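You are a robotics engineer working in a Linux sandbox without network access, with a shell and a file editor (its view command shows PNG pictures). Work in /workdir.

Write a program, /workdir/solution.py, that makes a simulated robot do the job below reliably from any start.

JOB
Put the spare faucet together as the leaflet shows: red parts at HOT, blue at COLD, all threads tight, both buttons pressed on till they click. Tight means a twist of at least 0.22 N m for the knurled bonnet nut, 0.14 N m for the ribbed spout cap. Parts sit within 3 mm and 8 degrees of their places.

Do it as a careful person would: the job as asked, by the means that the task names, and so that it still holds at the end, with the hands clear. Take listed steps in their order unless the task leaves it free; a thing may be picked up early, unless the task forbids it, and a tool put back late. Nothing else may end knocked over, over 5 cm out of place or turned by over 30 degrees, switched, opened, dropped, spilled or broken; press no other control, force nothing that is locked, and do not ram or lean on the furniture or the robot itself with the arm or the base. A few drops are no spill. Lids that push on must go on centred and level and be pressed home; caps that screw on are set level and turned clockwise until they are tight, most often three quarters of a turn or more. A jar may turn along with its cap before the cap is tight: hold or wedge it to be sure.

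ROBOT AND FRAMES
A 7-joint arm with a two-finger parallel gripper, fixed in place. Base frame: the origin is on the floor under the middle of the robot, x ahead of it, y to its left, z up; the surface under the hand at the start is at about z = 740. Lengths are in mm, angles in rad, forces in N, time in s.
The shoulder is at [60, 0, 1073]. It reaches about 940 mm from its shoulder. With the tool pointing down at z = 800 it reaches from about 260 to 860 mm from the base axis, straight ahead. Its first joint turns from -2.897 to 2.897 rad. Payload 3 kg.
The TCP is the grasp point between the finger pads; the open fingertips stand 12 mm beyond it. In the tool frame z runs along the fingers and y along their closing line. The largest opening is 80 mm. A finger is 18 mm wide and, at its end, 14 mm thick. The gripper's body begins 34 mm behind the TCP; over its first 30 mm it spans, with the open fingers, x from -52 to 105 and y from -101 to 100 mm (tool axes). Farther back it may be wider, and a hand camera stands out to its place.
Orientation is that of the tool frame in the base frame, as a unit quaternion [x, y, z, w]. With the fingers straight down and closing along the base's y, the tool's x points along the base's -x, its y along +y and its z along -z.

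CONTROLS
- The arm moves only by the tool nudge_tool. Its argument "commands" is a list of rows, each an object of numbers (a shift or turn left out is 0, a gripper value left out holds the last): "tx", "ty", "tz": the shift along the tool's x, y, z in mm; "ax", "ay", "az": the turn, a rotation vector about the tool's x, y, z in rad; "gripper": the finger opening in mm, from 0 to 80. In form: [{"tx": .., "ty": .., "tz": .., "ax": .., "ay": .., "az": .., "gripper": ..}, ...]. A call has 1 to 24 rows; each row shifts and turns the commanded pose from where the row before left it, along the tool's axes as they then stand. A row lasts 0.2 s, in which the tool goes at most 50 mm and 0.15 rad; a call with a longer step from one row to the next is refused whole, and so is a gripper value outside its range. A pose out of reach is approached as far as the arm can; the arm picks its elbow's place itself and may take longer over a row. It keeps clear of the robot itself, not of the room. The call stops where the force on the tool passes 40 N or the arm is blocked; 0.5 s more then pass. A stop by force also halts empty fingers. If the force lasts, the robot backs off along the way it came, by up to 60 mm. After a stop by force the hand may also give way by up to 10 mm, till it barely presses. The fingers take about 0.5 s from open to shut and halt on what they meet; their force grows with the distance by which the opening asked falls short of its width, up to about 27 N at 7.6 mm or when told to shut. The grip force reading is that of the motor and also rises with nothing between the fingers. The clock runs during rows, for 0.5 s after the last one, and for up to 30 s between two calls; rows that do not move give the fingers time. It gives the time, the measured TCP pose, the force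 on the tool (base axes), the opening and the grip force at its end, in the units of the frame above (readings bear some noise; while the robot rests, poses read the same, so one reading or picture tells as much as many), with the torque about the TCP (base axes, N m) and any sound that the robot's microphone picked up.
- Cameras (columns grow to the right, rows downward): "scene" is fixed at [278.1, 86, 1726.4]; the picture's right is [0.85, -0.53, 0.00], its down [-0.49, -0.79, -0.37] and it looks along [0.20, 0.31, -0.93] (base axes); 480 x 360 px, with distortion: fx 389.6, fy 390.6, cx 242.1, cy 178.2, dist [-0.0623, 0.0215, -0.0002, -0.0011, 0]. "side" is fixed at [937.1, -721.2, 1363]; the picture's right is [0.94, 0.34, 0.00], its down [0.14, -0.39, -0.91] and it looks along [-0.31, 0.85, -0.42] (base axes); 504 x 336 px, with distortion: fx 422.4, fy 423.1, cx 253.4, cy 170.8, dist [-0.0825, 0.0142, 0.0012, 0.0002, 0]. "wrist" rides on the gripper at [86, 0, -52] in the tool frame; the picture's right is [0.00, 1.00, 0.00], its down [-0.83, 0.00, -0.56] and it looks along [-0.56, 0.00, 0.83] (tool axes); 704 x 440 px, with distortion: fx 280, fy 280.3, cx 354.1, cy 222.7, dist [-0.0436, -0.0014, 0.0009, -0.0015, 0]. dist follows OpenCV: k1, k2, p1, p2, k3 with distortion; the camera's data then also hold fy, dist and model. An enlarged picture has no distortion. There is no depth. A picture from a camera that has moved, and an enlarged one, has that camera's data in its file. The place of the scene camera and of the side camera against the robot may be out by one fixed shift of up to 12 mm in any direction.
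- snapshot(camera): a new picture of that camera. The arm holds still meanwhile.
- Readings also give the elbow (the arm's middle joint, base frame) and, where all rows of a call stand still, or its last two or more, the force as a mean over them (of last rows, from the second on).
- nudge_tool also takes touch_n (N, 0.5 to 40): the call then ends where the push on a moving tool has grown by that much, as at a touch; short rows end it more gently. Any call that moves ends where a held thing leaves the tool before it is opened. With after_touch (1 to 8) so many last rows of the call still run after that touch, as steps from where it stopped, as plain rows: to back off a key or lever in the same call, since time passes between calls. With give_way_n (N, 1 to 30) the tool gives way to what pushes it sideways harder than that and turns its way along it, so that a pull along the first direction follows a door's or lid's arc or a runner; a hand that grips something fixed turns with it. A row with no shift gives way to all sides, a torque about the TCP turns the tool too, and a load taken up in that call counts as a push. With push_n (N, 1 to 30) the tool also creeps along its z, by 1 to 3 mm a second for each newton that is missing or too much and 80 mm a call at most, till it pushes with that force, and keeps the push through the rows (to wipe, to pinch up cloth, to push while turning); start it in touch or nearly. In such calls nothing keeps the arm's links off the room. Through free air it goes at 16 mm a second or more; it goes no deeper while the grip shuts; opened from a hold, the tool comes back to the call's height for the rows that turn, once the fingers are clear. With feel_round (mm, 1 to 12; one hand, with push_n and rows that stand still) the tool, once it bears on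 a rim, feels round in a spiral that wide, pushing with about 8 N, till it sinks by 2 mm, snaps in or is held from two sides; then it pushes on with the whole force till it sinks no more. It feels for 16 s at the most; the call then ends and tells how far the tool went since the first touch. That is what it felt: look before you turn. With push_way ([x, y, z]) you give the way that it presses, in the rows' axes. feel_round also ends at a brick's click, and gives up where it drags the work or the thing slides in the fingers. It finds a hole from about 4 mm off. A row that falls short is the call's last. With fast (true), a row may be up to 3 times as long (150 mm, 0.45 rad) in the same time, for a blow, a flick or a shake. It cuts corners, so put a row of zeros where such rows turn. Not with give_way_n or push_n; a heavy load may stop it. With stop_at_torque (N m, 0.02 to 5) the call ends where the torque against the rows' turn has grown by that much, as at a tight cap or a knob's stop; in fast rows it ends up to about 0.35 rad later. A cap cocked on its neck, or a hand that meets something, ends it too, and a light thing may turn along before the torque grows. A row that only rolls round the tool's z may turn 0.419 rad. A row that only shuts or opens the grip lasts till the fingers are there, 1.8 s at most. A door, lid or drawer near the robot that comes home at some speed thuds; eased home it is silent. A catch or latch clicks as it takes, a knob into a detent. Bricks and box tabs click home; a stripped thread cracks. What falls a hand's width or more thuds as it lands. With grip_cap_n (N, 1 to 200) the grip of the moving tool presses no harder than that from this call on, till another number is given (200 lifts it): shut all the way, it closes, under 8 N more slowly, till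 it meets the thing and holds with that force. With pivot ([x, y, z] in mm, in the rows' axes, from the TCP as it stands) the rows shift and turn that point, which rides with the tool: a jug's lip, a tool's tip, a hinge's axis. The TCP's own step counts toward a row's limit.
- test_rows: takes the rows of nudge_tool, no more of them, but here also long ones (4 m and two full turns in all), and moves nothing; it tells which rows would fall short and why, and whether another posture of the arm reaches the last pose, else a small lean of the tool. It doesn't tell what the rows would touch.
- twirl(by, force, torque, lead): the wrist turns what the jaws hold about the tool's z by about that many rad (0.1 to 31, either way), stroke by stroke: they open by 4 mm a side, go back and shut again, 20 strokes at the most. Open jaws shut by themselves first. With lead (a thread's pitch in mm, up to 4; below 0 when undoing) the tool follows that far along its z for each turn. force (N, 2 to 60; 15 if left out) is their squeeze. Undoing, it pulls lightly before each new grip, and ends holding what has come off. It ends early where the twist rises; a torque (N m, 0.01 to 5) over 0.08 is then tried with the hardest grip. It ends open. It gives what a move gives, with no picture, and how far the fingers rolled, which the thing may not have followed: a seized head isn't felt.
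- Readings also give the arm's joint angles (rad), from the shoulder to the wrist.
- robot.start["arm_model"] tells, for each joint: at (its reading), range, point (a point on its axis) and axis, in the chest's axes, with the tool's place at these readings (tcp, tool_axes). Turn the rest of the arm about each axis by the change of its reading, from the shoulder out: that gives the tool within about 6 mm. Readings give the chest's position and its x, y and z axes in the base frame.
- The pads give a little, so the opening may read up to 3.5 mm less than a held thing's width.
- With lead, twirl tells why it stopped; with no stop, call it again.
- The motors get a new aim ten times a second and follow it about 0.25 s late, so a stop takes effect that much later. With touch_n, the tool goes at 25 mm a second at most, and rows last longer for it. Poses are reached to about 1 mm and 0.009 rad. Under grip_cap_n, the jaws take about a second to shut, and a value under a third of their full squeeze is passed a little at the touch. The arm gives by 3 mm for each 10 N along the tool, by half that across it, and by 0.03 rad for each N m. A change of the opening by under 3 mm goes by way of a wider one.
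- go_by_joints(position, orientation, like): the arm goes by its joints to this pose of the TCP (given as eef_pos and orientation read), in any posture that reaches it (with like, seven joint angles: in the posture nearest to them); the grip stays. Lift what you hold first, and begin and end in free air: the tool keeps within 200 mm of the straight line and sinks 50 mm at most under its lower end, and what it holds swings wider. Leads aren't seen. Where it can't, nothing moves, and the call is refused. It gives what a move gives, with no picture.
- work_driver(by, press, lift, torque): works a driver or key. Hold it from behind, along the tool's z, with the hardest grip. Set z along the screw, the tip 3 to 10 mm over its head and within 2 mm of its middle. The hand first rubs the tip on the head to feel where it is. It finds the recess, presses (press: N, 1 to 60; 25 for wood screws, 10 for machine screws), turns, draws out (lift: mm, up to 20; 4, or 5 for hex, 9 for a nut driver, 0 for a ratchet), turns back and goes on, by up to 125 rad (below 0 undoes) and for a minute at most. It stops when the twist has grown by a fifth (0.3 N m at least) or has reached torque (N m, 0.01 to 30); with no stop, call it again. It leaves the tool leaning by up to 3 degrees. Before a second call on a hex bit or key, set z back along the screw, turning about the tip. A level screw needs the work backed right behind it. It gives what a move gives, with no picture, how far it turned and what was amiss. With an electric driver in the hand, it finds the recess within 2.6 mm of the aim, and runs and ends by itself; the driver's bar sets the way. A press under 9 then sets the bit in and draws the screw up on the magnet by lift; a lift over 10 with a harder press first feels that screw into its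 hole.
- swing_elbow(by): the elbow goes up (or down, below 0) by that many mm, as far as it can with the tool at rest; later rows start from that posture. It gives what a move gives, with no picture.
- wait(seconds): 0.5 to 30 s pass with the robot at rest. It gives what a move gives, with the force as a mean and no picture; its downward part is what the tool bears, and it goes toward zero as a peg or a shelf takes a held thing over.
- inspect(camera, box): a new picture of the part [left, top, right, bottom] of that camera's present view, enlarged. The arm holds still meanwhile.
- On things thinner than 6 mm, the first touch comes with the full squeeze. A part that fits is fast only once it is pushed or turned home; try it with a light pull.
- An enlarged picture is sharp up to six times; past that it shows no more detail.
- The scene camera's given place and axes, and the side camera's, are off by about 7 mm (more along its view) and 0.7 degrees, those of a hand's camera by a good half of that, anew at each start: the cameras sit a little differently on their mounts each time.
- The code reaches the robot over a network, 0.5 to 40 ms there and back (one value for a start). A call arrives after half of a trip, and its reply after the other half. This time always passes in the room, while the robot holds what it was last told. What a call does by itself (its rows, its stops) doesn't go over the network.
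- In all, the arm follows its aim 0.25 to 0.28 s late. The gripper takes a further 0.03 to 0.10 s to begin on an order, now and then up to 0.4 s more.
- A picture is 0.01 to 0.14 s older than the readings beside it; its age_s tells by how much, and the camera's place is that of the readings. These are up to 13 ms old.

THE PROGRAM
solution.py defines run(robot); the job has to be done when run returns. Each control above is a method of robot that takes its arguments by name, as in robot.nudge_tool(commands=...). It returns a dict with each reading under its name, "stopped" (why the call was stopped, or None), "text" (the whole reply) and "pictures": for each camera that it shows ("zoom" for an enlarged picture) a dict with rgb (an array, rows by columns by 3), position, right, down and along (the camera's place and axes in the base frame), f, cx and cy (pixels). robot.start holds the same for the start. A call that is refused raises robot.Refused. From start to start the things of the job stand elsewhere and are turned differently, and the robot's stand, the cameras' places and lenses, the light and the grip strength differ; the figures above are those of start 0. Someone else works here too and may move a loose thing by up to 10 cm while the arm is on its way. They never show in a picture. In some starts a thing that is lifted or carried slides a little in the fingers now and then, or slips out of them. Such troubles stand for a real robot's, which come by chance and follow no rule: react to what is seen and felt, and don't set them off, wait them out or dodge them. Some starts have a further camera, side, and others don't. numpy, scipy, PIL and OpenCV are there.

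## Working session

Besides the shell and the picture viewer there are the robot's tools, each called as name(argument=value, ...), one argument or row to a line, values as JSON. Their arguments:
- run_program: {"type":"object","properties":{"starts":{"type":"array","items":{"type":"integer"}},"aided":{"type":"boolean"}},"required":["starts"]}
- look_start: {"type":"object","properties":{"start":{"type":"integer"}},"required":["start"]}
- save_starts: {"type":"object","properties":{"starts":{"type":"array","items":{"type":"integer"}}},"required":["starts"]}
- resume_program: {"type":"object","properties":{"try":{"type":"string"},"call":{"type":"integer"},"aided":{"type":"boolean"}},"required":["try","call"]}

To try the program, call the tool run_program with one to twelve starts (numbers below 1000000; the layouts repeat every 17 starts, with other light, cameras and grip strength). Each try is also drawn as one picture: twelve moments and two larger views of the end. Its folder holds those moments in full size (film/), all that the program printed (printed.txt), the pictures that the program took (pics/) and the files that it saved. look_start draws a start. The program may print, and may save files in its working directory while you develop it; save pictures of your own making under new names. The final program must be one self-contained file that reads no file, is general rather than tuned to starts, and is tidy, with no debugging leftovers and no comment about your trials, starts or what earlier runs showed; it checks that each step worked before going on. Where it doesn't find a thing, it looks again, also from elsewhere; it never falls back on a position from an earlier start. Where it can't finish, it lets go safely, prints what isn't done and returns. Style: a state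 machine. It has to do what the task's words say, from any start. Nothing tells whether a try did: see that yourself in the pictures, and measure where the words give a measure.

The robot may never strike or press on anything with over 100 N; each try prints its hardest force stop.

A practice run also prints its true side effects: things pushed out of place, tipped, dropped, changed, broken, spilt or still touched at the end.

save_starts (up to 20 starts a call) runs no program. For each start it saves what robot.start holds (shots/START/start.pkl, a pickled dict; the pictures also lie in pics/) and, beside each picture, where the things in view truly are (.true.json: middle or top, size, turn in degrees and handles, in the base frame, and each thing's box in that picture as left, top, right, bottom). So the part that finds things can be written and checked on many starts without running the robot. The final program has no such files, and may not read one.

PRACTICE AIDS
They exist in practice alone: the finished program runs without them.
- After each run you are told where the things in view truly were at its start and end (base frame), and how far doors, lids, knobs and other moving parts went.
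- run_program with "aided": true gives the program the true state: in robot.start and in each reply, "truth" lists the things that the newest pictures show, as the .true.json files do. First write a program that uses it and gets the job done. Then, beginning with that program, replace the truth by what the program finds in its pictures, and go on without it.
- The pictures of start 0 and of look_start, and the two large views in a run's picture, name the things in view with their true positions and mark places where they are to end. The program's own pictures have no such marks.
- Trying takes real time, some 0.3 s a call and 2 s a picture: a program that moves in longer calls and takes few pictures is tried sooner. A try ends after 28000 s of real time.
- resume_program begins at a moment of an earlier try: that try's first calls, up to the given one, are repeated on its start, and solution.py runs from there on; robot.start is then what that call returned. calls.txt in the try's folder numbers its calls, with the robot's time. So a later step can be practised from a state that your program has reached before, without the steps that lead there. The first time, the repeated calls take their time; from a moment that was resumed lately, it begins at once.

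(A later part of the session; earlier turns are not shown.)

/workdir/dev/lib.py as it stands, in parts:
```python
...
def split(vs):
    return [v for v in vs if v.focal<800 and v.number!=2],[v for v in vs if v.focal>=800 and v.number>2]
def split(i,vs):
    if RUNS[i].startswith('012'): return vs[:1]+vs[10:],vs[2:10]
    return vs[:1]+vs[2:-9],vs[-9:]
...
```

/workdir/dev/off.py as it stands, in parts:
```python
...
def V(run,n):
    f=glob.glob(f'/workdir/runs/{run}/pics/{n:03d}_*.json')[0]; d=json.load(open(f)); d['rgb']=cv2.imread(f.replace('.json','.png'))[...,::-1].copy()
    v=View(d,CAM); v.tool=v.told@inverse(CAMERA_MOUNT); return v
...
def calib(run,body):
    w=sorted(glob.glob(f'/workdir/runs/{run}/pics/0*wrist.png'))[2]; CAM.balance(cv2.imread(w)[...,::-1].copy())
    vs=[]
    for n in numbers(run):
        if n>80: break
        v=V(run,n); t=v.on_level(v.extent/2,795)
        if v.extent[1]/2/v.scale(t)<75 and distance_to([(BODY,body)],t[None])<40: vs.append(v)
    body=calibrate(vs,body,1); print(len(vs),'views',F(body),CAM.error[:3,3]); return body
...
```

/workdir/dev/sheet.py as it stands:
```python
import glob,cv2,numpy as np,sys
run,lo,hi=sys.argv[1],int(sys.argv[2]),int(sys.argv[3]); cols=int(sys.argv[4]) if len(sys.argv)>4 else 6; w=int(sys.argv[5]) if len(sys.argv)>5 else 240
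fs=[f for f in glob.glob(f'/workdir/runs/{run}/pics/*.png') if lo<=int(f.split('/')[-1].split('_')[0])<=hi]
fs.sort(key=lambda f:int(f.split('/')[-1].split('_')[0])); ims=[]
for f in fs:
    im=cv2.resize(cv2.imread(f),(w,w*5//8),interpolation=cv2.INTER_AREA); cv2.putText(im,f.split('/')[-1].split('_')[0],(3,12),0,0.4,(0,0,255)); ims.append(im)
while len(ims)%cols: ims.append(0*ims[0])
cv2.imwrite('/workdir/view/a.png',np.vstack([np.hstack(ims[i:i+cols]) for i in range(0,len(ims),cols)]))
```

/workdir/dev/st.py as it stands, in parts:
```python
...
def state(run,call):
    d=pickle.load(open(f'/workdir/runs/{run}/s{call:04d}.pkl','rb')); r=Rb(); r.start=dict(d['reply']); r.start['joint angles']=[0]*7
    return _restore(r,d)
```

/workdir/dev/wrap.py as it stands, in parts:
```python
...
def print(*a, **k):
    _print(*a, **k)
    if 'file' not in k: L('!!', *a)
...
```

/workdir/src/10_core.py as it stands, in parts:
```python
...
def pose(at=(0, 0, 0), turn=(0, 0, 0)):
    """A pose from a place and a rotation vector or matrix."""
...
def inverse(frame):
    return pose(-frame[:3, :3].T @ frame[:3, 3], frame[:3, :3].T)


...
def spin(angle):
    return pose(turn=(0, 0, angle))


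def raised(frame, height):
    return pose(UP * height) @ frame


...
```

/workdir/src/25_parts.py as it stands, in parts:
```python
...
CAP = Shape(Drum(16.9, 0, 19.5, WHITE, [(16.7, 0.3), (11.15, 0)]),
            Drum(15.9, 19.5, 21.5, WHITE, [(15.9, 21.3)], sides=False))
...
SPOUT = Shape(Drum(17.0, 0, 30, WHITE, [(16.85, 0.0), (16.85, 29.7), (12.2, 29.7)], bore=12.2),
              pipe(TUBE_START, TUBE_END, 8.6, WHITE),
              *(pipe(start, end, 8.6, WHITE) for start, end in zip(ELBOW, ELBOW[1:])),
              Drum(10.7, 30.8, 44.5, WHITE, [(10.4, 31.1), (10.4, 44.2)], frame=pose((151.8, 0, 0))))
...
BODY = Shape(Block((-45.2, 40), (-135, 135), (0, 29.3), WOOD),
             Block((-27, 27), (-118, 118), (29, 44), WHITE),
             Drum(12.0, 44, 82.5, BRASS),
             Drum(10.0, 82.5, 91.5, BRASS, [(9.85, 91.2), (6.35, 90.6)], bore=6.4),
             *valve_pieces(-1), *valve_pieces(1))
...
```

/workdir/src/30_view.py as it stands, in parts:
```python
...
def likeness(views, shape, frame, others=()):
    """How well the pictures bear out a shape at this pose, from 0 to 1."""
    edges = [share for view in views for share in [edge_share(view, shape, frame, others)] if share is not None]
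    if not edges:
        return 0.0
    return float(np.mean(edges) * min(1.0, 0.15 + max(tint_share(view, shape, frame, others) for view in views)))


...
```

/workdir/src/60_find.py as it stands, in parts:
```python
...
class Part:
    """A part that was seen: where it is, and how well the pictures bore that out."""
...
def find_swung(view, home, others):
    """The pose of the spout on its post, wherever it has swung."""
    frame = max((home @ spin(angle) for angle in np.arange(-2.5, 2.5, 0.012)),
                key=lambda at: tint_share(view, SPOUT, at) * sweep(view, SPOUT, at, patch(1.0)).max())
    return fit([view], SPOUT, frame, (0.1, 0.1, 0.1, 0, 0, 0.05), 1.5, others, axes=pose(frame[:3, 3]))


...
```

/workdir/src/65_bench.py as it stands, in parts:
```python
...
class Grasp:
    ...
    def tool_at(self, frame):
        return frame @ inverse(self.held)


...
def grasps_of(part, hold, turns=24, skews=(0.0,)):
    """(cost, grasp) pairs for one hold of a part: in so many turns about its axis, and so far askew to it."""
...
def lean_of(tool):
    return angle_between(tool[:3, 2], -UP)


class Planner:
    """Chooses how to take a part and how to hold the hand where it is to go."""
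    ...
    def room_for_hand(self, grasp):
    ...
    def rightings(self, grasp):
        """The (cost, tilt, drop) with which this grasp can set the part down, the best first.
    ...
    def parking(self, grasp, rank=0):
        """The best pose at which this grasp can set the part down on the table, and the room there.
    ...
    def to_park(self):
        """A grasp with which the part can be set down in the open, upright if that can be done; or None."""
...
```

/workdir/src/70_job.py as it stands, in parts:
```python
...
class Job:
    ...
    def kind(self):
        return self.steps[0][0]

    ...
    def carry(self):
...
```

```bash
cd /workdir && grep -E "^[A-Z]|=> part|stock spout \[|cpu|thud" runs/038_start5128/log.txt | cut -c1-110 | grep -v "^CHOOSE\|^APPROACH" | sed 's/ call[0-9]*//' | tr '\n' '|' | sed 's/  */ /g'; python3 - <<'E'
exec(open('/workdir/dev/off.py').read())
run='037_start5128'; body=calib(run,pose((392.7,611.3,740))@spin(np.pi/4))
f=sorted(glob.glob('runs/038_start5128/pics/*wrist.json'),key=lambda f:int(f.split('/')[-1].split('_')[0]))[-1]
v=V('038_start5128',int(f.split('/')[-1].split('_')[0])); O=[(BODY,body),(CAP,raised(body,84.5))]
print('end',likeness([v],SPOUT,find_swung(v,raised(body@spin(np.pi),53),O),O))
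E
rm -f log.txt
```

```text
SEARCH spout| stock spout [ -2.6 573.38 756.72] yaw-39.3 tilt90.2 0.83| cpu 14|LOCATE spout| => part spout [ -2.38 573.49 756.37] yaw-39.1 tilt90.2 h16.7 score 0.86 | cpu 4|PLAN spout|GRASP spout|PARK spout| stock spout [395.48 450.82 756.52] yaw-149.6 tilt90.1 0.81| cpu 14|LOCATE spout| => part spout [395.38 450.64 756.8 ] yaw-149.7 tilt90.2 h17.1 score 0.79 |PLAN spout|GRASP spout|PARK spout| stock spout [410.58 437.09 756.53] yaw-149.5 tilt90.3 0.81| cpu 14|LOCATE spout| => part spout [410.51 437.02 756.41] yaw-149.6 tilt90.1 h16.7 score 0.85 |PLAN spout|GRASP spout|PARK spout| stock spout [410.32 435.09 756.31] yaw-149.5 tilt90.3 0.82| cpu 15|LOCATE spout| => part spout [410.03 434.95 756.71] yaw-149.4 tilt90.1 h17.0 score 0.84 |PLAN spout|GRASP spout|PARK spout| stock spout [408.27 437.76 755.89] yaw-148.5 tilt90.3 0.80| cpu 14|LOCATE spout| => part spout [408.1 437.61 756.75] yaw-148.6 tilt90.2 h17.1 score 0.84 |PLAN spout|GRASP spout|PARK spout| stock spout [426.3 420.57 742.8 ] yaw-129.4 tilt12.3 0.90| cpu 13|LOCATE spout| => part spout [426.32 420.58 743.14] yaw-129.4 tilt12.2 h3.5 score 0.88 |PLAN spout|GRASP spout|CARRY spout|CARRY spout|PARK spout| stock spout [406.97 434.48 742.82] yaw-99.9 tilt12.4 0.91| cpu 14|LOCATE spout| => part spout [406.96 434.44 743.22] yaw-99.9 tilt12.5 h3.5 score 0.90 |PLAN spout|GRASP spout|CARRY spout|INSERT spout|CHECK spout| => part spout [392.39 611.45 792.83] yaw-135.2 tilt0.0 h53.2 score 0.89 |NEXT_STEP spout|LOCATE spout cap| => part spout cap [505.28 345.07 739.67] yaw0.1 tilt0.0 h0.0 score 0.86 |PLAN spout cap|GRASP spout cap|CARRY spout cap|INSERT spout cap|CHECK spout cap| => part spout cap [392.48 611.29 828.37] yaw30.0 tilt0.0 h88.7 score 0.91 |SCREW spout cap| => part spout cap [392.27 611.25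 823.48] yaw30.0 tilt0.0 h83.8 score 0.91 |NEXT_STEP spout cap|AIM_SPOUT |WITHDRAW |!! real 487s cpu 150s pics 83 MB 364|14 views [392.7 611.1 739.7] yaw45 tilt0 [-2.8  3.4 -3.2]
end 0.7331018175352155
```

```bash
cd /workdir && python3 dev/sheet.py 037_start5128 716 905 9 160; grep -A14 "^PARK" runs/038_start5128/log.txt | grep "touch_n" | cut -c1-150
```

```text
    t1152 n8 {'touch_n': 3} p[361.2, 394.3, 760.1] e[-0.3  -0.08  1.36] j3 -0.2 w[ 0.3  0.3 -0.2] yaw0.83 lean0.00 F[0.4, 1.3, -1.4] Mz0.0 g16.3/24.0 
    t1210 n8 {'touch_n': 3} p[374.9, 381.6, 757.8] e[ 0.04  1.17 -0.42] j3 -0.1 w[ 0.2  0.3 -0.1] yaw0.86 lean0.00 F[-0.1, 0.2, -0.3] Mz-0.01 g16.1/24
    t1268 n8 {'touch_n': 3} p[374.1, 379.1, 757.7] e[-0.37 -0.69 -0.07] j3 -0.0 w[ 0.1  0.3 -0. ] yaw0.87 lean0.00 F[-0.5, 0.6, -1.1] Mz-0.02 g16.5/23
    t1325 n8 {'touch_n': 3} p[373.4, 379.9, 758.6] e[-0.96  0.19 -0.13] j3 -0.1 w[ 0.1  0.3 -0.1] yaw0.87 lean0.00 F[0.0, -0.8, -2.0] Mz0.0 g16.6/24.6
    t1382 n8 {'touch_n': 3} p[341.2, 321.4, 793.0] e[ 0.02 -1.97 -0.16] j3 -0.5 w[-0.8  0.8  1. ] yaw0.93 lean0.83 F[-0.7, -0.2, -1.3] Mz-0.02 g16.2/2
    t1449 n9 {'touch_n': 3} p[407.2, 431.6, 769.6] e[ 0.63 -0.13  0.17] j3 -0.2 w[-0.1  0.9 -0.5] yaw1.59 lean0.39 F[0.6, 0.4, 0.0] Mz0.02 g33.5/22.8 
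```

View /workdir/view/a.png

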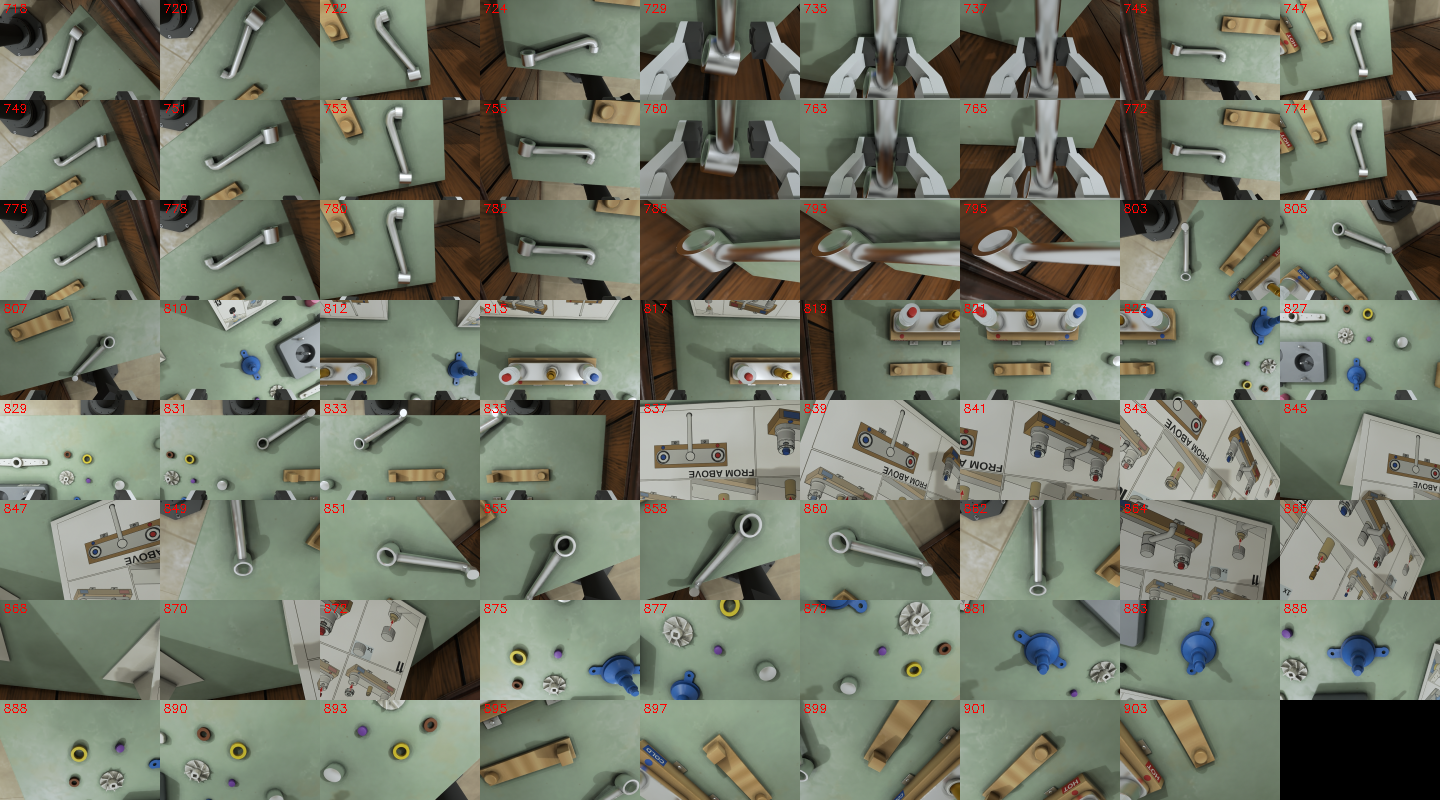

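```bash
cd /workdir && cat dev/st.py; grep "^PLAN" runs/038_start5128/log.txt | tr '\n' ' '; for r in $(ls -d runs/0[23]*_start{11,113,1,103} 2>/dev/null); do echo; echo $r; grep -A9 "^PARK spout call" $r/log.txt | grep "touch_n" | sed 's/.*p\[/p[/; s/e\[.*lean/lean/; s/F\[.*Mz[-0-9.]*//' | cut -c1-55 | tr '\n' '|'; done
```

```text
exec(open('/workdir/dev/lib.py').read())
_KINDS = {k.name: k for k, _ in LEAFLET}
_w=open('/workdir/dev/wrap.py').read(); exec(_w[_w.index('def _restore'):_w.index('_fa = find_again')])
class Rb: pass
def state(run,call):
    d=pickle.load(open(f'/workdir/runs/{run}/s{call:04d}.pkl','rb')); r=Rb(); r.start=dict(d['reply']); r.start['joint angles']=[0]*7
    return _restore(r,d)
PLAN spout call34 PLAN spout call63 PLAN spout call92 PLAN spout call120 PLAN spout call147 PLAN spout call178 PLAN spout call209 PLAN spout cap call233 
runs/020_start1

runs/030_start103

runs/031_start113
p[84.3, 562.7, 758.0] lean0.01  g16.4/28.2  |p[371.5, 382.8, 757.8] lean0.00  g16.5/28.0  |p[400.1, 352.4, 756.6] lean0.00  g16.3/28.4  |p[336.6, 328.8, 792.0] lean0.81  g16.2/27.8  |
```

```bash
cd /workdir && python3 - <<'E'
exec(open('/workdir/dev/st.py').read())
np.set_printoptions(precision=2,suppress=True,linewidth=200)
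j=state('038_start5128',63); b=j.bench; p=j.part; print(b.chart.low,b.chart.high)
pl=Planner(b,p)
for hi,hold in enumerate(p.kind.holds):
    gs=[g for c,g in grasps_of(p,hold,48) if pl.room_for_hand(g)>0]
    rows=[]
    for g in gs:
        c,turn,drop=[o for o in pl.rightings(g) if Part(p.kind,o[1]).tilt<1][0]
        t=g.tool_at(p.frame); rows.append((round(c,1),'drop',round(drop,1),'askew',round(Part(p.kind,turn).tilt,2),'pick',round(t[2,1],2),round(lean_of(t),2),'place',round(lean_of(g.tool_at(turn)),2),g.opening))
    print(hi,len(gs),*[tuple(float(x) if not isinstance(x,str) else x for x in r) for r in sorted(rows)[:1]])
for k in range(5):
    b.parkings=k; g=pl.to_park(); fr=pl.parking(g)[0]; c,turn,drop=pl.rightings(g)[0]
    print(k,round(c),round(drop),round(Part(p.kind,fr).tilt,2),carry(inverse(b.body)@fr,[(0,0,0),(152,0,30)])[:,:2].ravel(),inverse(g.held)[:3,3],round(g.tool_at(p.frame)[2,1],2))
E
```

```text
[-330. -684.] [315. 318.]
0 0
1 10 (282.0, 'drop', 41.3, 'askew', 0.47, 'pick', -0.26, 0.38, 'place', 1.44, 29.0)
2 98 (54.6, 'drop', 10.3, 'askew', 0.47, 'pick', 0.38, 0.43, 'place', 0.69, 25.0)
3 125 (48.3, 'drop', 8.2, 'askew', 0.47, 'pick', 0.38, 0.43, 'place', 0.69, 25.0)
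4 132 (46.5, 'drop', 7.6, 'askew', 0.47, 'pick', 0.38, 0.4, 'place', 0.7, 25.0)
5 105 (47.7, 'drop', 8.0, 'askew', 0.47, 'pick', 0.38, 0.39, 'place', 0.71, 25.0)
6 92 (93.5, 'drop', 18.9, 'askew', 0.47, 'pick', 0.26, 0.28, 'place', 0.83, 32.0)
7 89 (83.2, 'drop', 17.0, 'askew', 0.47, 'pick', 0.26, 0.28, 'place', 0.83, 32.0)
0 30 0 1.57 [-111.46 -137.06 -265.96 -127.51] [59.26 -3.2  29.75] 0.0
1 50 0 1.57 [-111.46 -137.06 -265.96 -127.51] [59.26 -3.2  29.75] 0.0
2 70 0 1.57 [-111.46 -137.06 -265.96 -127.51] [59.26 -3.2  29.75] 0.0
3 90 0 1.57 [-111.46 -137.06 -265.96 -127.51] [59.26 -3.2  29.75] 0.0
4 83 17 0.47 [ -91.74 -183.22 -246.56 -180.73] [118.75  -9.81  53.53] 0.26
```

```bash
cd /workdir && ls && wc -l src/*.py && cat dev/build.sh && cat dev/st.py && cat dev/r5128.py && df -h . | tail -1
```

```text
__pycache__
dev
pics
runs
shots
solution.py
src
start0
view
    97 src/10_core.py
   147 src/20_shapes.py
   130 src/25_parts.py
   279 src/30_view.py
   226 src/40_arm.py
   183 src/50_room.py
   377 src/60_find.py
   430 src/65_bench.py
   578 src/70_job.py
  2447 total
#!/bin/bash
cd /workdir; cat src/[0-9]*.py > solution.py; for f in "$@"; do cat $f >> solution.py; done; python3 -m py_compile solution.py && wc -l solution.py
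exec(open('/workdir/dev/lib.py').read())
_KINDS = {k.name: k for k, _ in LEAFLET}
_w=open('/workdir/dev/wrap.py').read(); exec(_w[_w.index('def _restore'):_w.index('_fa = find_again')])
class Rb: pass
def state(run,call):
    d=pickle.load(open(f'/workdir/runs/{run}/s{call:04d}.pkl','rb')); r=Rb(); r.start=dict(d['reply']); r.start['joint angles']=[0]*7
    return _restore(r,d)
import glob as _g, json as _j
def _run(robot):
    R='/workdir/runs/037_start5128/pics'
    def P(f):
        d=_j.load(open(f)); d['rgb']=cv2.imread(f.replace('.json','.png'))[...,::-1].copy(); return d
    robot.start['pictures']={'wrist':P(R+'/000_wrist.json')}
    j=Job(robot); b=j.bench; cam=j.arm.camera
    w=P(sorted(_g.glob(R+'/0*wrist.json'))[2]); cam.balance(w['rgb'])
    body=pose((392.7,611.3,740))@spin(np.pi/4); close=[]; wide=[]
    for f in sorted(_g.glob(R+'/0[0-7]?_zoom.json')):
        v=View(P(f),cam); t=v.on_level(v.extent/2,795); r=v.extent[1]/2/v.scale(t)
        v.screens=[(s,v.told@inverse(CAMERA_MOUNT)) for s in finger_shapes(80)]
        if r<75 and distance_to([(BODY,body)],t[None])<40: close.append(v)
        elif r>100: wide.append(v)
    b.body=calibrate(close,body,1); b.draw_chart([View(w,cam)]+wide)
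    b.fitted=[Part(k,raised(j.post(p),k.home)) for k,p in LEAFLET[:14]]; j.steps=LEAFLET[14:]
    b.room.clutter=b.chart.tiles(); j.resume=State.SEARCH; j.arm.release(); j.arm.move(backed(j.arm.aim,50)); j.run()
/dev/vda        252G  6.0G   76G   8% /
```

```bash
cd /workdir && cat src/65_bench.py
```

```text
# ----------------------------------------------------------------- the bench

class Trouble(Exception):
    """A move or a check went wrong; the message tells how."""


class Bench:
    """The arm among the things on the table: what is known of them, and how to get about."""

    def __init__(self, robot):
        self.arm, self.room = Arm(robot), Room()
        self.body, self.chart = None, None
        self.leaflets, self.ramps, self.rest = [], [], []
        self.loose, self.fitted = [], []
        self.mirages, self.bad_grasps = [], []
        self.surveys = self.parkings = 0

    @property
    def floor(self):
        """The height of the table as the hand camera sees it."""
        return self.body[2, 3]

    @property
    def ahead(self):
        return heading(self.body[:3, 0])

    @property
    def open_place(self):
        """A place in front of the faucet where the hand can turn freely."""
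        place = carry(self.body, (-120, 0, 0))
        return place + level(bearing(place)) * max(0, 450 - np.linalg.norm((place - SHOULDER)[:2]))

    def things(self, without=None):
        parts = [part.thing for part in self.fitted + self.loose if part is not without]
        return [(BODY, self.body), *self.rest, *parts]

    def turning(self, tool):
        """How far the wrist has to turn to get to a pose."""
        return abs(twist_of(tool) - twist_of(self.arm.aim))

    def route(self, goal, load=NO_POINTS, gap=None):
        """The corners of a way to a pose through free air, no higher and no further round than it must be; or None."""
        start, width, things = self.arm.aim, max(self.arm.gap, gap or 0), self.things()
        middle, routes = self.open_place, [(0.0, [goal])]
        for extra, steepness in product((0, 30, 60, 100, 160), (0, 20)):
            height = max(start[2, 3], goal[2, 3]) + extra
            ways = [steepness * UP - tool[:3, 2] for tool in (start, goal)]
            up, over = (pose(way * (height - tool[2, 3]) / max(way[2], 0.7)) @ tool
                        for tool, way in zip((start, goal), ways))
            routes.append((0.5 + extra / 80, [up, over, goal]))
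            for share in (0, 1):
                turns = [pose((*middle[:2], height)) @ spin(share * wrap(bearing(middle) - bearing(tool[:3, 3])))
                         @ pose(turn=tool[:3, :3]) for tool in (up, over)]
                routes.append((2 + extra / 80, [up, *turns, over, goal]))

        def clearance(route):
            path = [tool for a, b in zip([start, *route], route) for tool in glide(a, b, 15.0, 0.15)]
            path = list(dropwhile(lambda tool: not in_reach(tool, slack=1) or backs_out(tool), path))
            if not all(in_reach(tool, slack=1) for tool in path):
                return -np.inf
            path = [raised(tool, -min(8, mismatch(tool, start) / 3, mismatch(tool, goal) / 3)) for tool in path]
            return self.room.clearance(path, width, things, load, least=-1) + 1

        def backs_out(tool):
            change = inverse(start) @ tool
            return np.allclose(change, pose(np.clip(change[2, 3], -35, 0) * UP), atol=0.05)

        return best_of(routes, clearance)

    def travel(self, goal, load=NO_POINTS, gap=None):
        route = self.route(goal, load, gap)
        if route is None:
            raise Trouble("there is no clear way for the hand")
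        self.go(*route, step=30 if len(load) else 45, gap=gap, settle=1)
        if self.arm.contortion > 0.45:
            self.arm.call("swing_elbow", by=300)

    def unwind(self, load=NO_POINTS):
        """Gives a contorted arm its plain posture back, high over the table."""
        if self.arm.contortion > 1.1:
            toward = bearing(carry(self.body, (0, -250, 0)))
            plain = tool_pose(SHOULDER + 430 * level(toward), toward)
            with suppress(Trouble):
                self.travel(plain, load)
            if self.arm.tool[2, 3] > TABLE + 120:
                self.arm.call("go_by_joints", position=plain[:3, 3].tolist(), like=[toward, -0.3, 0, 2.4, 0, 1.1, 0],
                              orientation=Rotation.from_matrix(plain[:3, :3]).as_quat().tolist())
                self.arm.aim = self.arm.tool

    def go(self, *goals, **options):
        """A move that nothing should stop."""
        stopped = self.arm.move(*goals, **options)
        if np.linalg.norm(self.arm.tool[:3, 3] - goals[-1][:3, 3]) > 2.5:
            self.arm.aim = self.arm.tool
        if stopped or mismatch(self.arm.tool, goals[-1]) > 13:
            raise Trouble(f"a move fell short ({stopped or 'out of reach'})")

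    @contextmanager
    def coming_in(self, tool):
        """Notes the pose of a grasp as a bad one if there is trouble on the way to it."""
        try:
            yield
        except Trouble:
            self.bad_grasps.append(tool)
            raise

    def view_from(self, target, distance, wishes):
        """Takes the camera to the best of some (cost, yaw, slant) views of a target; tells if one was clear."""
        tools = [(cost, vantage(target, distance, yaw, slant)) for cost, yaw, slant in wishes]
        tool = best_of([(cost + 0.5 * self.turning(tool), tool) for cost, tool in tools if in_reach(tool, slack=-1)],
                       lambda tool: self.room.clearance([raised(tool, -15)], 80, self.things()) - 3)
        if tool is not None:
            self.travel(tool, gap=80)
        return tool is not None

    def view_from_above(self, target, distance, squarely=0.0):
        """squarely: how much it matters that the picture lies along the table."""
        return self.view_from(target, distance, [(15 * slant + squarely * abs(np.sin(turn)), self.ahead + turn, slant)
                                                 for turn in np.arange(12) * np.pi / 6
                                                 for slant in (0.0, 0.15, 0.3, 0.5, 0.7)])

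    def view_about(self, target, distance, yaw, slant):
        return self.view_from(target, distance, [(6 * abs(turn) + 20 * abs(more), yaw + turn, slant + more)
                                                 for turn in np.arange(-0.9, 1, 0.3) for more in (0, -0.15, 0.15)])

    def look_round(self, target, distance, radius, slant):
        """Pictures of a place from three sides; where there is no room for that, from any two."""
        views = []
        for turn in (-1.3, 0.6, 2.5)[::1 if twist_of(self.arm.aim) < 0.6 else -1]:
            if self.view_about(target, distance, bearing(target) + turn, slant):
                views.append(self.arm.look(target, radius))
        for further in (20, 20, 60, 60, 130, 130):
            wishes = [(12 * abs(other - slant - 0.1), yaw, other)
                      for yaw, other in product(np.arange(18) * np.pi / 9, np.arange(7) * 0.15)
                      if all(angle_between(sight(yaw, other), target - view.eye) > slant for view in views)]
            if len(views) < 2 and self.view_from(target, distance + further, wishes):
                views.append(self.arm.look(target, radius))
        return views

    def survey(self, width=400.0, spacing=230.0):
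        """Pictures of the table from above, to this width on both sides of the faucet."""
        low, high = np.maximum(self.chart.low + (110, 150), (-310, -width)), self.chart.high - 150
        ys = spaced(low[1], min(high[1], width), spacing)
        targets = [carry(self.body, (x, y, 0)) for row, x in enumerate(spaced(low[0], width - 340, spacing)[::-1])
                   for y in ys[::(-1) ** row]]
        return [self.arm.look(target, 155) for target in targets if self.view_from_above(target, 300, squarely=4)]

    def draw_chart(self, views, earlier=None):
        self.chart = Chart(self.body, views, earlier)
        self.leaflets = self.chart.leaflets(self.leaflets if earlier else ())
        self.ramps = self.chart.ramps(self.leaflets)
        self.room.furniture = self.chart.walls() + self.leaflets + self.ramps

    def trust(self, part):
        """A find's score, less the further it lies from the faucet, where other kits may be."""
        return part.score - np.interp(np.linalg.norm(part.middle - self.body[:3, 3]), (420, 540), (0, 0.2))

    def convinces(self, part):
        """Whether a close look is proof enough of a part; the longer the search has been, the less it takes."""
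        return self.trust(part) > 0.56 - 0.05 * self.surveys

    def take_stock(self, views, wanted, sought=None):
        """Finds the wanted parts (a Counter of kinds) afresh in these views; the sought kind also if it has fallen."""
        if not views:
            return
        self.loose = [part for part in self.loose if not showing(views, *part.thing, least_share=0.9)]
        known = [(BODY, self.body), *self.leaflets, *(part.thing for part in self.fitted)]
        self.rest = find_rest(views, self.floor, known) or self.rest
        most = wanted + Counter([sought])
        mirages = [part for part in self.mirages if not self.convinces(part)]

        def admit(finds):
            parts, self.loose = self.loose + finds, []
            for part in sorted(parts, key=self.trust, reverse=True):
                if (self.trust(part) > 0.35 and self.chart.spans(part.middle)
                        and distance_to(self.ramps, part.middle[None]) > -15
                        and sum(other.kind is part.kind for other in self.loose) < most[part.kind]
                        and sum(part.near(other) for other in mirages if other.kind is part.kind) < 2
                        and not any(part.near(other) or part.gap_to(other) < -2.5 for other in self.loose)):
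                    self.loose.append(part)

        def sure():
            return [part for part in self.loose if self.trust(part) > 0.52]

        def missing():
            return wanted - Counter(part.kind for part in sure())

        if SWING_SPOUT in missing():
            admit([part for part in find_spout(views, self.floor, known) if part.score > 0.52])
        for aloft, fallen in product((False, True), repeat=2):
            others = known + self.rest + [part.thing for part in sure()]
            admit([part for kind in missing() if kind is not SWING_SPOUT and (kind is sought or not aloft + fallen)
                   for part in find_round(views, kind, self.chart, others, fallen, aloft)])
        unseen = [box for box in self.room.clutter if not showing(views, *box)]
        self.room.clutter = unseen + self.chart.clutter(views, self.things() + self.leaflets)

    def hiding_places(self):
        """Where a part may have been overlooked: among the unexplained things, and beside the large ones."""
        places = [frame[:3, 3] for _, frame in self.room.clutter]
        places.sort(key=lambda place: np.linalg.norm(place - self.body[:3, 3]))
        places = [place for place in places if np.linalg.norm(place - self.body[:3, 3]) < 330 + 100 * self.surveys]
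        for shape, frame in self.things()[::-1]:
            half = 0.7 * shape.size * np.eye(3)[np.ptp(shape.hull, axis=0).argmax()]
            places += [carry(frame, shape.middle + side * half) for side in (-1, 1) if shape.size > 50]
        return [place for k, place in enumerate(places)
                if all(np.linalg.norm((place - other)[:2]) > 40 for other in places[:k])]


# ---------------------------------------------------------- planning a grasp

HOVER = 70.0
DRAG_OPENING = 50
CELL = 12.0
RIGHTING_SHARES = (1, 0.94, 0.88, 0.82, 0.76, 0.7, 0)


@dataclass(eq=False)
class Grasp:
    """A way to take a part: its pose in the tool's frame, the width held, and the opening before."""
    held: np.ndarray
    width: float
    opening: float

    def tool_at(self, frame):
        return frame @ inverse(self.held)


def lowest(tool, gap):
    """The heights of the lowest point of the fingers, and of the rest of the hand."""
    return (min(carry(tool, finger.hull)[:, 2].min() for finger in finger_shapes(round(gap))),
            carry(tool, hand_points())[:, 2].min())


def grasps_of(part, hold, turns=24, skews=(0.0,)):
    """(cost, grasp) pairs for one hold of a part: in so many turns about its axis, and so far askew to it."""
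    at, axis = carry(part.frame, hold.at), part.frame[:3, :3] @ hold.axis
    upright = abs(axis[2]) > 0.99
    across = part.frame[:3, 1] if upright else unit(np.cross(UP, axis))
    depth = hold.depth if upright else min(hold.depth, 6.0)
    ground = max(TABLE, carry(part.frame, part.kind.shape.hull)[:, 2].min() - 0.3)
    deepest = max(at[2] + depth - FINGERTIP - 1.0 if abs(axis[2]) > 0.7 else 0, ground + 1.8)
    options = []
    for angle, skew, pitch in product(np.arange(turns) * 2 * np.pi / turns, skews, 0.095 * np.arange(-7, 10)):
        closing = unit(pose(turn=angle * axis)[:3, :3] @ across + skew * axis)
        if abs(closing[2]) > 0.52:
            continue
        down = unit(closing[2] * closing - UP)
        tool = pose(at, np.array([np.cross(closing, down), closing, down]).T) @ pose(turn=(0, pitch, 0))
        tool = backed(tool, depth)
        for cost, wider in ((0.0, 14), (2.5, 7)) if in_reach(tool) and in_reach(backed(tool, HOVER)) else ():
            lift = max(deepest - lowest(tool, hold.width + wider)[0], 0)
            grasp = Grasp(inverse(pose(lift * down / down[2]) @ tool) @ part.frame, hold.width, hold.width + wider)
            if lift < 7:
                options.append((cost + hold.cost + 6 * abs(closing[2]) + 10 * abs(skew), grasp))
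    return options


def lean_of(tool):
    return angle_between(tool[:3, 2], -UP)


class Planner:
    """Chooses how to take a part and how to hold the hand where it is to go."""

    def __init__(self, bench, part):
        self.bench, self.part, self.things = bench, part, bench.things(part)

    def awkwardness(self, grasp):
        """A cost for leaning and turning the hand, and for coming in as it did when a grasp failed."""
        tool = grasp.tool_at(self.part.frame)
        failures = sum(mismatch(tool, other) < 30 for other in self.bench.bad_grasps)
        return 3 * lean_of(tool) + 0.3 * self.bench.turning(tool) + (6 * failures if failures < 2 else np.inf)

    def room_for_hand(self, grasp):
        tool = grasp.tool_at(self.part.frame)
        shut, spread = (np.concatenate([finger.skin for finger in finger_shapes(round(gap))])
                        for gap in (grasp.width, grasp.opening))
        if distance_to([self.part.thing], carry(tool, shut)) < -2:
            return -np.inf
        way_out = [backed(tool, distance) for distance in (0, 8, 20, 35, HOVER)]
        return min(self.bench.room.clearance(way_out, grasp.opening, self.things),
                   5 * (distance_to([self.part.thing], np.concatenate([carry(at, spread) for at in way_out])) - 1.5),
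                   3 * (distance_to([self.part.thing], carry(tool, hand_points())) - 3))

    def room_for_part(self, grasp):
        tool, hull = grasp.tool_at(self.part.frame), self.part.kind.shape.hull
        load = [carry(backed(tool, distance) @ grasp.held, hull) for distance in (8, 20, 35, HOVER)]
        return 4 * distance_to(self.things, np.concatenate(load))

    def sight_to_take(self, grasp):
        """Counts a part that is hidden from the camera on the way in like a lack of room."""
        eye = carry(backed(grasp.tool_at(self.part.frame), 20), CAMERA_MOUNT[:3, 3])
        points = carry(self.part.frame, self.part.kind.shape.hull[::9])
        hidden = np.any([shape.hides(carry(inverse(frame), points), carry(inverse(frame), eye))
                         for shape, frame in self.things], axis=0)
        return AMPLE - 8 * hidden.mean()

    def seating(self, grasp, seat):
        """The best turn of a seat (a pose on the table under a post) for this grasp, and the room there."""
        kind, twist = self.part.kind, twist_of(grasp.tool_at(self.part.frame))

        def room(frame):
            tools = [grasp.tool_at(raised(frame, height)) for height in (kind.entered, kind.meets + 30)]
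            if not all(map(in_reach, tools)):
                return -np.inf
            return 4 * min(self.bench.room.clearance(tools, grasp.width + wider, self.things) for wider in (0, 8))

        frames = [seat @ spin(2 * np.pi * k / kind.ways) for k in range(kind.ways)]
        frame = best_of([(0.3 * abs(twist_of(grasp.tool_at(frame)) - twist), frame) for frame in frames], room)
        return frame, -np.inf if frame is None else room(frame)

    def to_fit(self, seat):
        """A grasp with which the part can go straight onto its seat, or None."""
        options, kind = [], self.part.kind
        for cost, grasp in grasps_of(self.part, kind.holds[0], 8 if kind is ACRYLIC_KNOB else 24):
            lean = lean_of(grasp.tool_at(seat))
            if lean < 0.3 and self.part.tilt < 0.6:
                options.append((cost + 9 * lean + self.awkwardness(grasp), grasp))
        return best_of(options, self.room_for_hand, self.room_for_part, self.sight_to_take,
                       lambda grasp: self.seating(grasp, seat)[1])

    def rightings(self, grasp):
        """The (cost, tilt, drop) with which this grasp can set the part down, the best first.
        Leaving it as it lies costs more each time."""
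        frame, kind = pose(turn=self.part.frame[:3, :3]), self.part.kind
        whole = turn_of(swing(frame[:3, :3] @ kind.up, UP))
        if self.part.tilt > 2.4:
            tool = grasp.tool_at(frame)
            axis = carry(frame, TUBE_WAY) if kind is SWING_SPOUT else tool[:3, 1]
            whole = axis * np.pi / 2 * np.sign(np.cross(tool[:3, 2], -UP) @ axis + 1e-6)
        options = []
        for share in RIGHTING_SHARES:
            turn = pose(turn=share * whole) @ frame
            tool = grasp.tool_at(laid(kind.shape, turn, np.zeros(3)))
            tips, hand = lowest(tool, grasp.width + 8)
            drop, askew = max(1.8 - tips, 2 - hand, 0), (1 - share) * np.linalg.norm(whole)
            cost = askew * (10 + 120 * askew) if share else min(30 + 20 * self.bench.parkings, 1 + 99 * askew)
            options.append((cost + drop * (0.8 + drop / 8) + 3 * lean_of(tool), turn, drop))
        return sorted(options, key=lambda option: option[0])

    @cached_property
    def space(self):
        """A coarse grid over the table: its corner in the faucet's frame, and the free room round each node."""
        bench = self.bench
        corner = np.array([*bench.chart.low - CELL, CELL / 2])
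        nodes = lattice(*(np.arange(low, high, CELL) for low, high in zip(corner, (*bench.chart.high + 40, 170))))
        return corner, distances_to(self.things + bench.room.clutter + bench.room.furniture,
                                    carry(bench.body, nodes), 60)

    def roominess(self, places, points):
        """For each place, roughly the free room round some points that are shifted there."""
        corner, free = self.space
        nodes = np.round((carry(inverse(self.bench.body), places[:, None] + points) - corner) / CELL).astype(int)
        return free.flat[np.ravel_multi_index(nodes.T, free.shape, mode="clip")].min(0)

    @cached_property
    def open_places(self):
        """Free places well inside the table's edges, and what it costs to take the part there."""
        chart = self.bench.chart
        places = carry(chart.body, lattice(np.arange(chart.low[0] + 60, 70, 20),
                                           np.arange(max(chart.low[1], -450), chart.high[1] - 90, 20), [0]))
        places = places.reshape(-1, 3)[self.roominess(places.reshape(-1, 3), np.zeros((1, 3))) > 24]
        stretch = np.maximum(abs(np.linalg.norm((places - SHOULDER)[:, :2], axis=1) - 500) - 70, 0)
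        brink = sum(~chart.spans(places, margin) for margin in (80, 100, 120, 140))
        return places, np.linalg.norm(places - self.part.middle, axis=1) / 70 + stretch / 12 + brink

    def parking(self, grasp, rank=0):
        """The best pose at which this grasp can set the part down on the table, and the room there.
        A part that is left lying also needs room for the leaning hand that will stand it up."""
        kind, (_, turn, drop), (places, far) = self.part.kind, self.rightings(grasp)[rank], self.open_places
        options = []
        for yaw in np.arange(16) * np.pi / 8:
            part = Part(kind, raised(laid(kind.shape, spin(yaw) @ turn, np.zeros(3)), drop))
            hull = carry(part.frame, kind.shape.hull[::len(kind.shape.hull) // 30])
            tools = [grasp.tool_at(part.frame)]
            if np.sin(part.tilt) > 0.7:
                tools.append(tool_pose(part.middle, heading(part.frame[:3, :3] @ kind.up) + np.pi, 0.6))
            round_part = self.roominess(places, hull) * self.bench.chart.spans(places[:, None] + hull, 30).all(1)
            round_hand = self.roominess(places, np.concatenate([carry(tool, hand_points()[::9]) for tool in tools]))
            costs = far + np.maximum(55 - round_part, 0) / 4 + np.maximum(25 - round_hand, 0) / 3 + 0.3 * abs(wrap(yaw))
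            order = [k for k in np.argsort(costs) if round_part[k] > 12 and round_hand[k] > 4]
            order = (k for k in order[:150:3] if in_reach(pose(places[k]) @ backed(tools[0], HOVER), slack=-1))
            options += [(costs[k] + 15 * (not in_reach(pose(places[k]) @ tools[-1], slack=-2)),
                         pose(places[k]) @ part.frame) for k in islice(order, 4)]

        def room(frame):
            tools = [backed(grasp.tool_at(frame), distance) for distance in (0, 30, HOVER)]
            if not all(in_reach(tool, slack=-1) for tool in tools):
                return -np.inf
            return 1.25 * (self.bench.room.clearance(tools, grasp.width + 8, self.things, least=2) - 2)

        frame = best_of(options, room)
        return frame, -np.inf if frame is None else room(frame)

    def to_park(self):
        """A grasp with which the part can be set down in the open, upright if that can be done; or None."""
        for turns, skews in ((24, [0.0]), (48, [-0.2, -0.1, 0.0, 0.1, 0.2])):
            options = [(cost + self.rightings(grasp)[0][0] + self.awkwardness(grasp), grasp)
                       for hold in self.part.kind.holds for cost, grasp in grasps_of(self.part, hold, turns, skews)]
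            grasp = best_of(options, self.room_for_hand, self.room_for_part, lambda grasp: self.parking(grasp)[1])
            if grasp or len(options) > 300:
                return grasp
        return None

    def to_drag(self):
        """A tool pose with one fingertip on top of the part, and a shift that draws it toward the open; or None."""
        bench, hull = self.bench, carry(self.part.frame, self.part.kind.shape.hull)
        top = hull[hull[:, 2] > hull[:, 2].max() - 1].mean(0)
        others = self.things + bench.room.clutter + bench.room.furniture
        gap = min(distance_to(others, hull) - 1, 2)
        shifts = [(4 * abs(turn) + (60 - length) / 8, length * level(heading(bench.open_place - top) + turn))
                  for turn in np.arange(-1.4, 1.5, 0.2) for length in (30, 45, 60)]
        shifts = [(cost, shift) for cost, shift in shifts if bench.chart.spans(top + 1.5 * shift)
                  and all(distance_to(others, hull + share * shift) > gap for share in np.linspace(0.1, 1, 10))]
        options = []
        for twist, lean, veer in product(np.arange(*TWIST_RANGE, 0.2), 0.15 * np.arange(6), (-0.5, 0, 0.5, np.pi)):
            tool = swing(-UP, sight(bearing(top) + veer, lean)) @ tool_pose((0, 0, 0), bearing(top) + twist)
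            for finger in finger_shapes(DRAG_OPENING):
                tip = carry(tool, finger.hull)
                at = pose(top + UP - tip[tip[:, 2] < tip[:, 2].min() + 1].mean(0)) @ tool
                if in_reach(at) and bench.room.clearance([at, backed(at, HOVER)], DRAG_OPENING, self.things) > 0:
                    options += [(cost + 3 * lean, (at, shift)) for cost, shift in shifts if in_reach(pose(shift) @ at)]

        def room(choice):
            tools = [pose(share * choice[1]) @ choice[0] for share in (0, 0.3, 0.6, 1)]
            return 2 * bench.room.clearance([*tools, backed(choice[0], 25)], DRAG_OPENING, self.things)

        return best_of(options, room)
```

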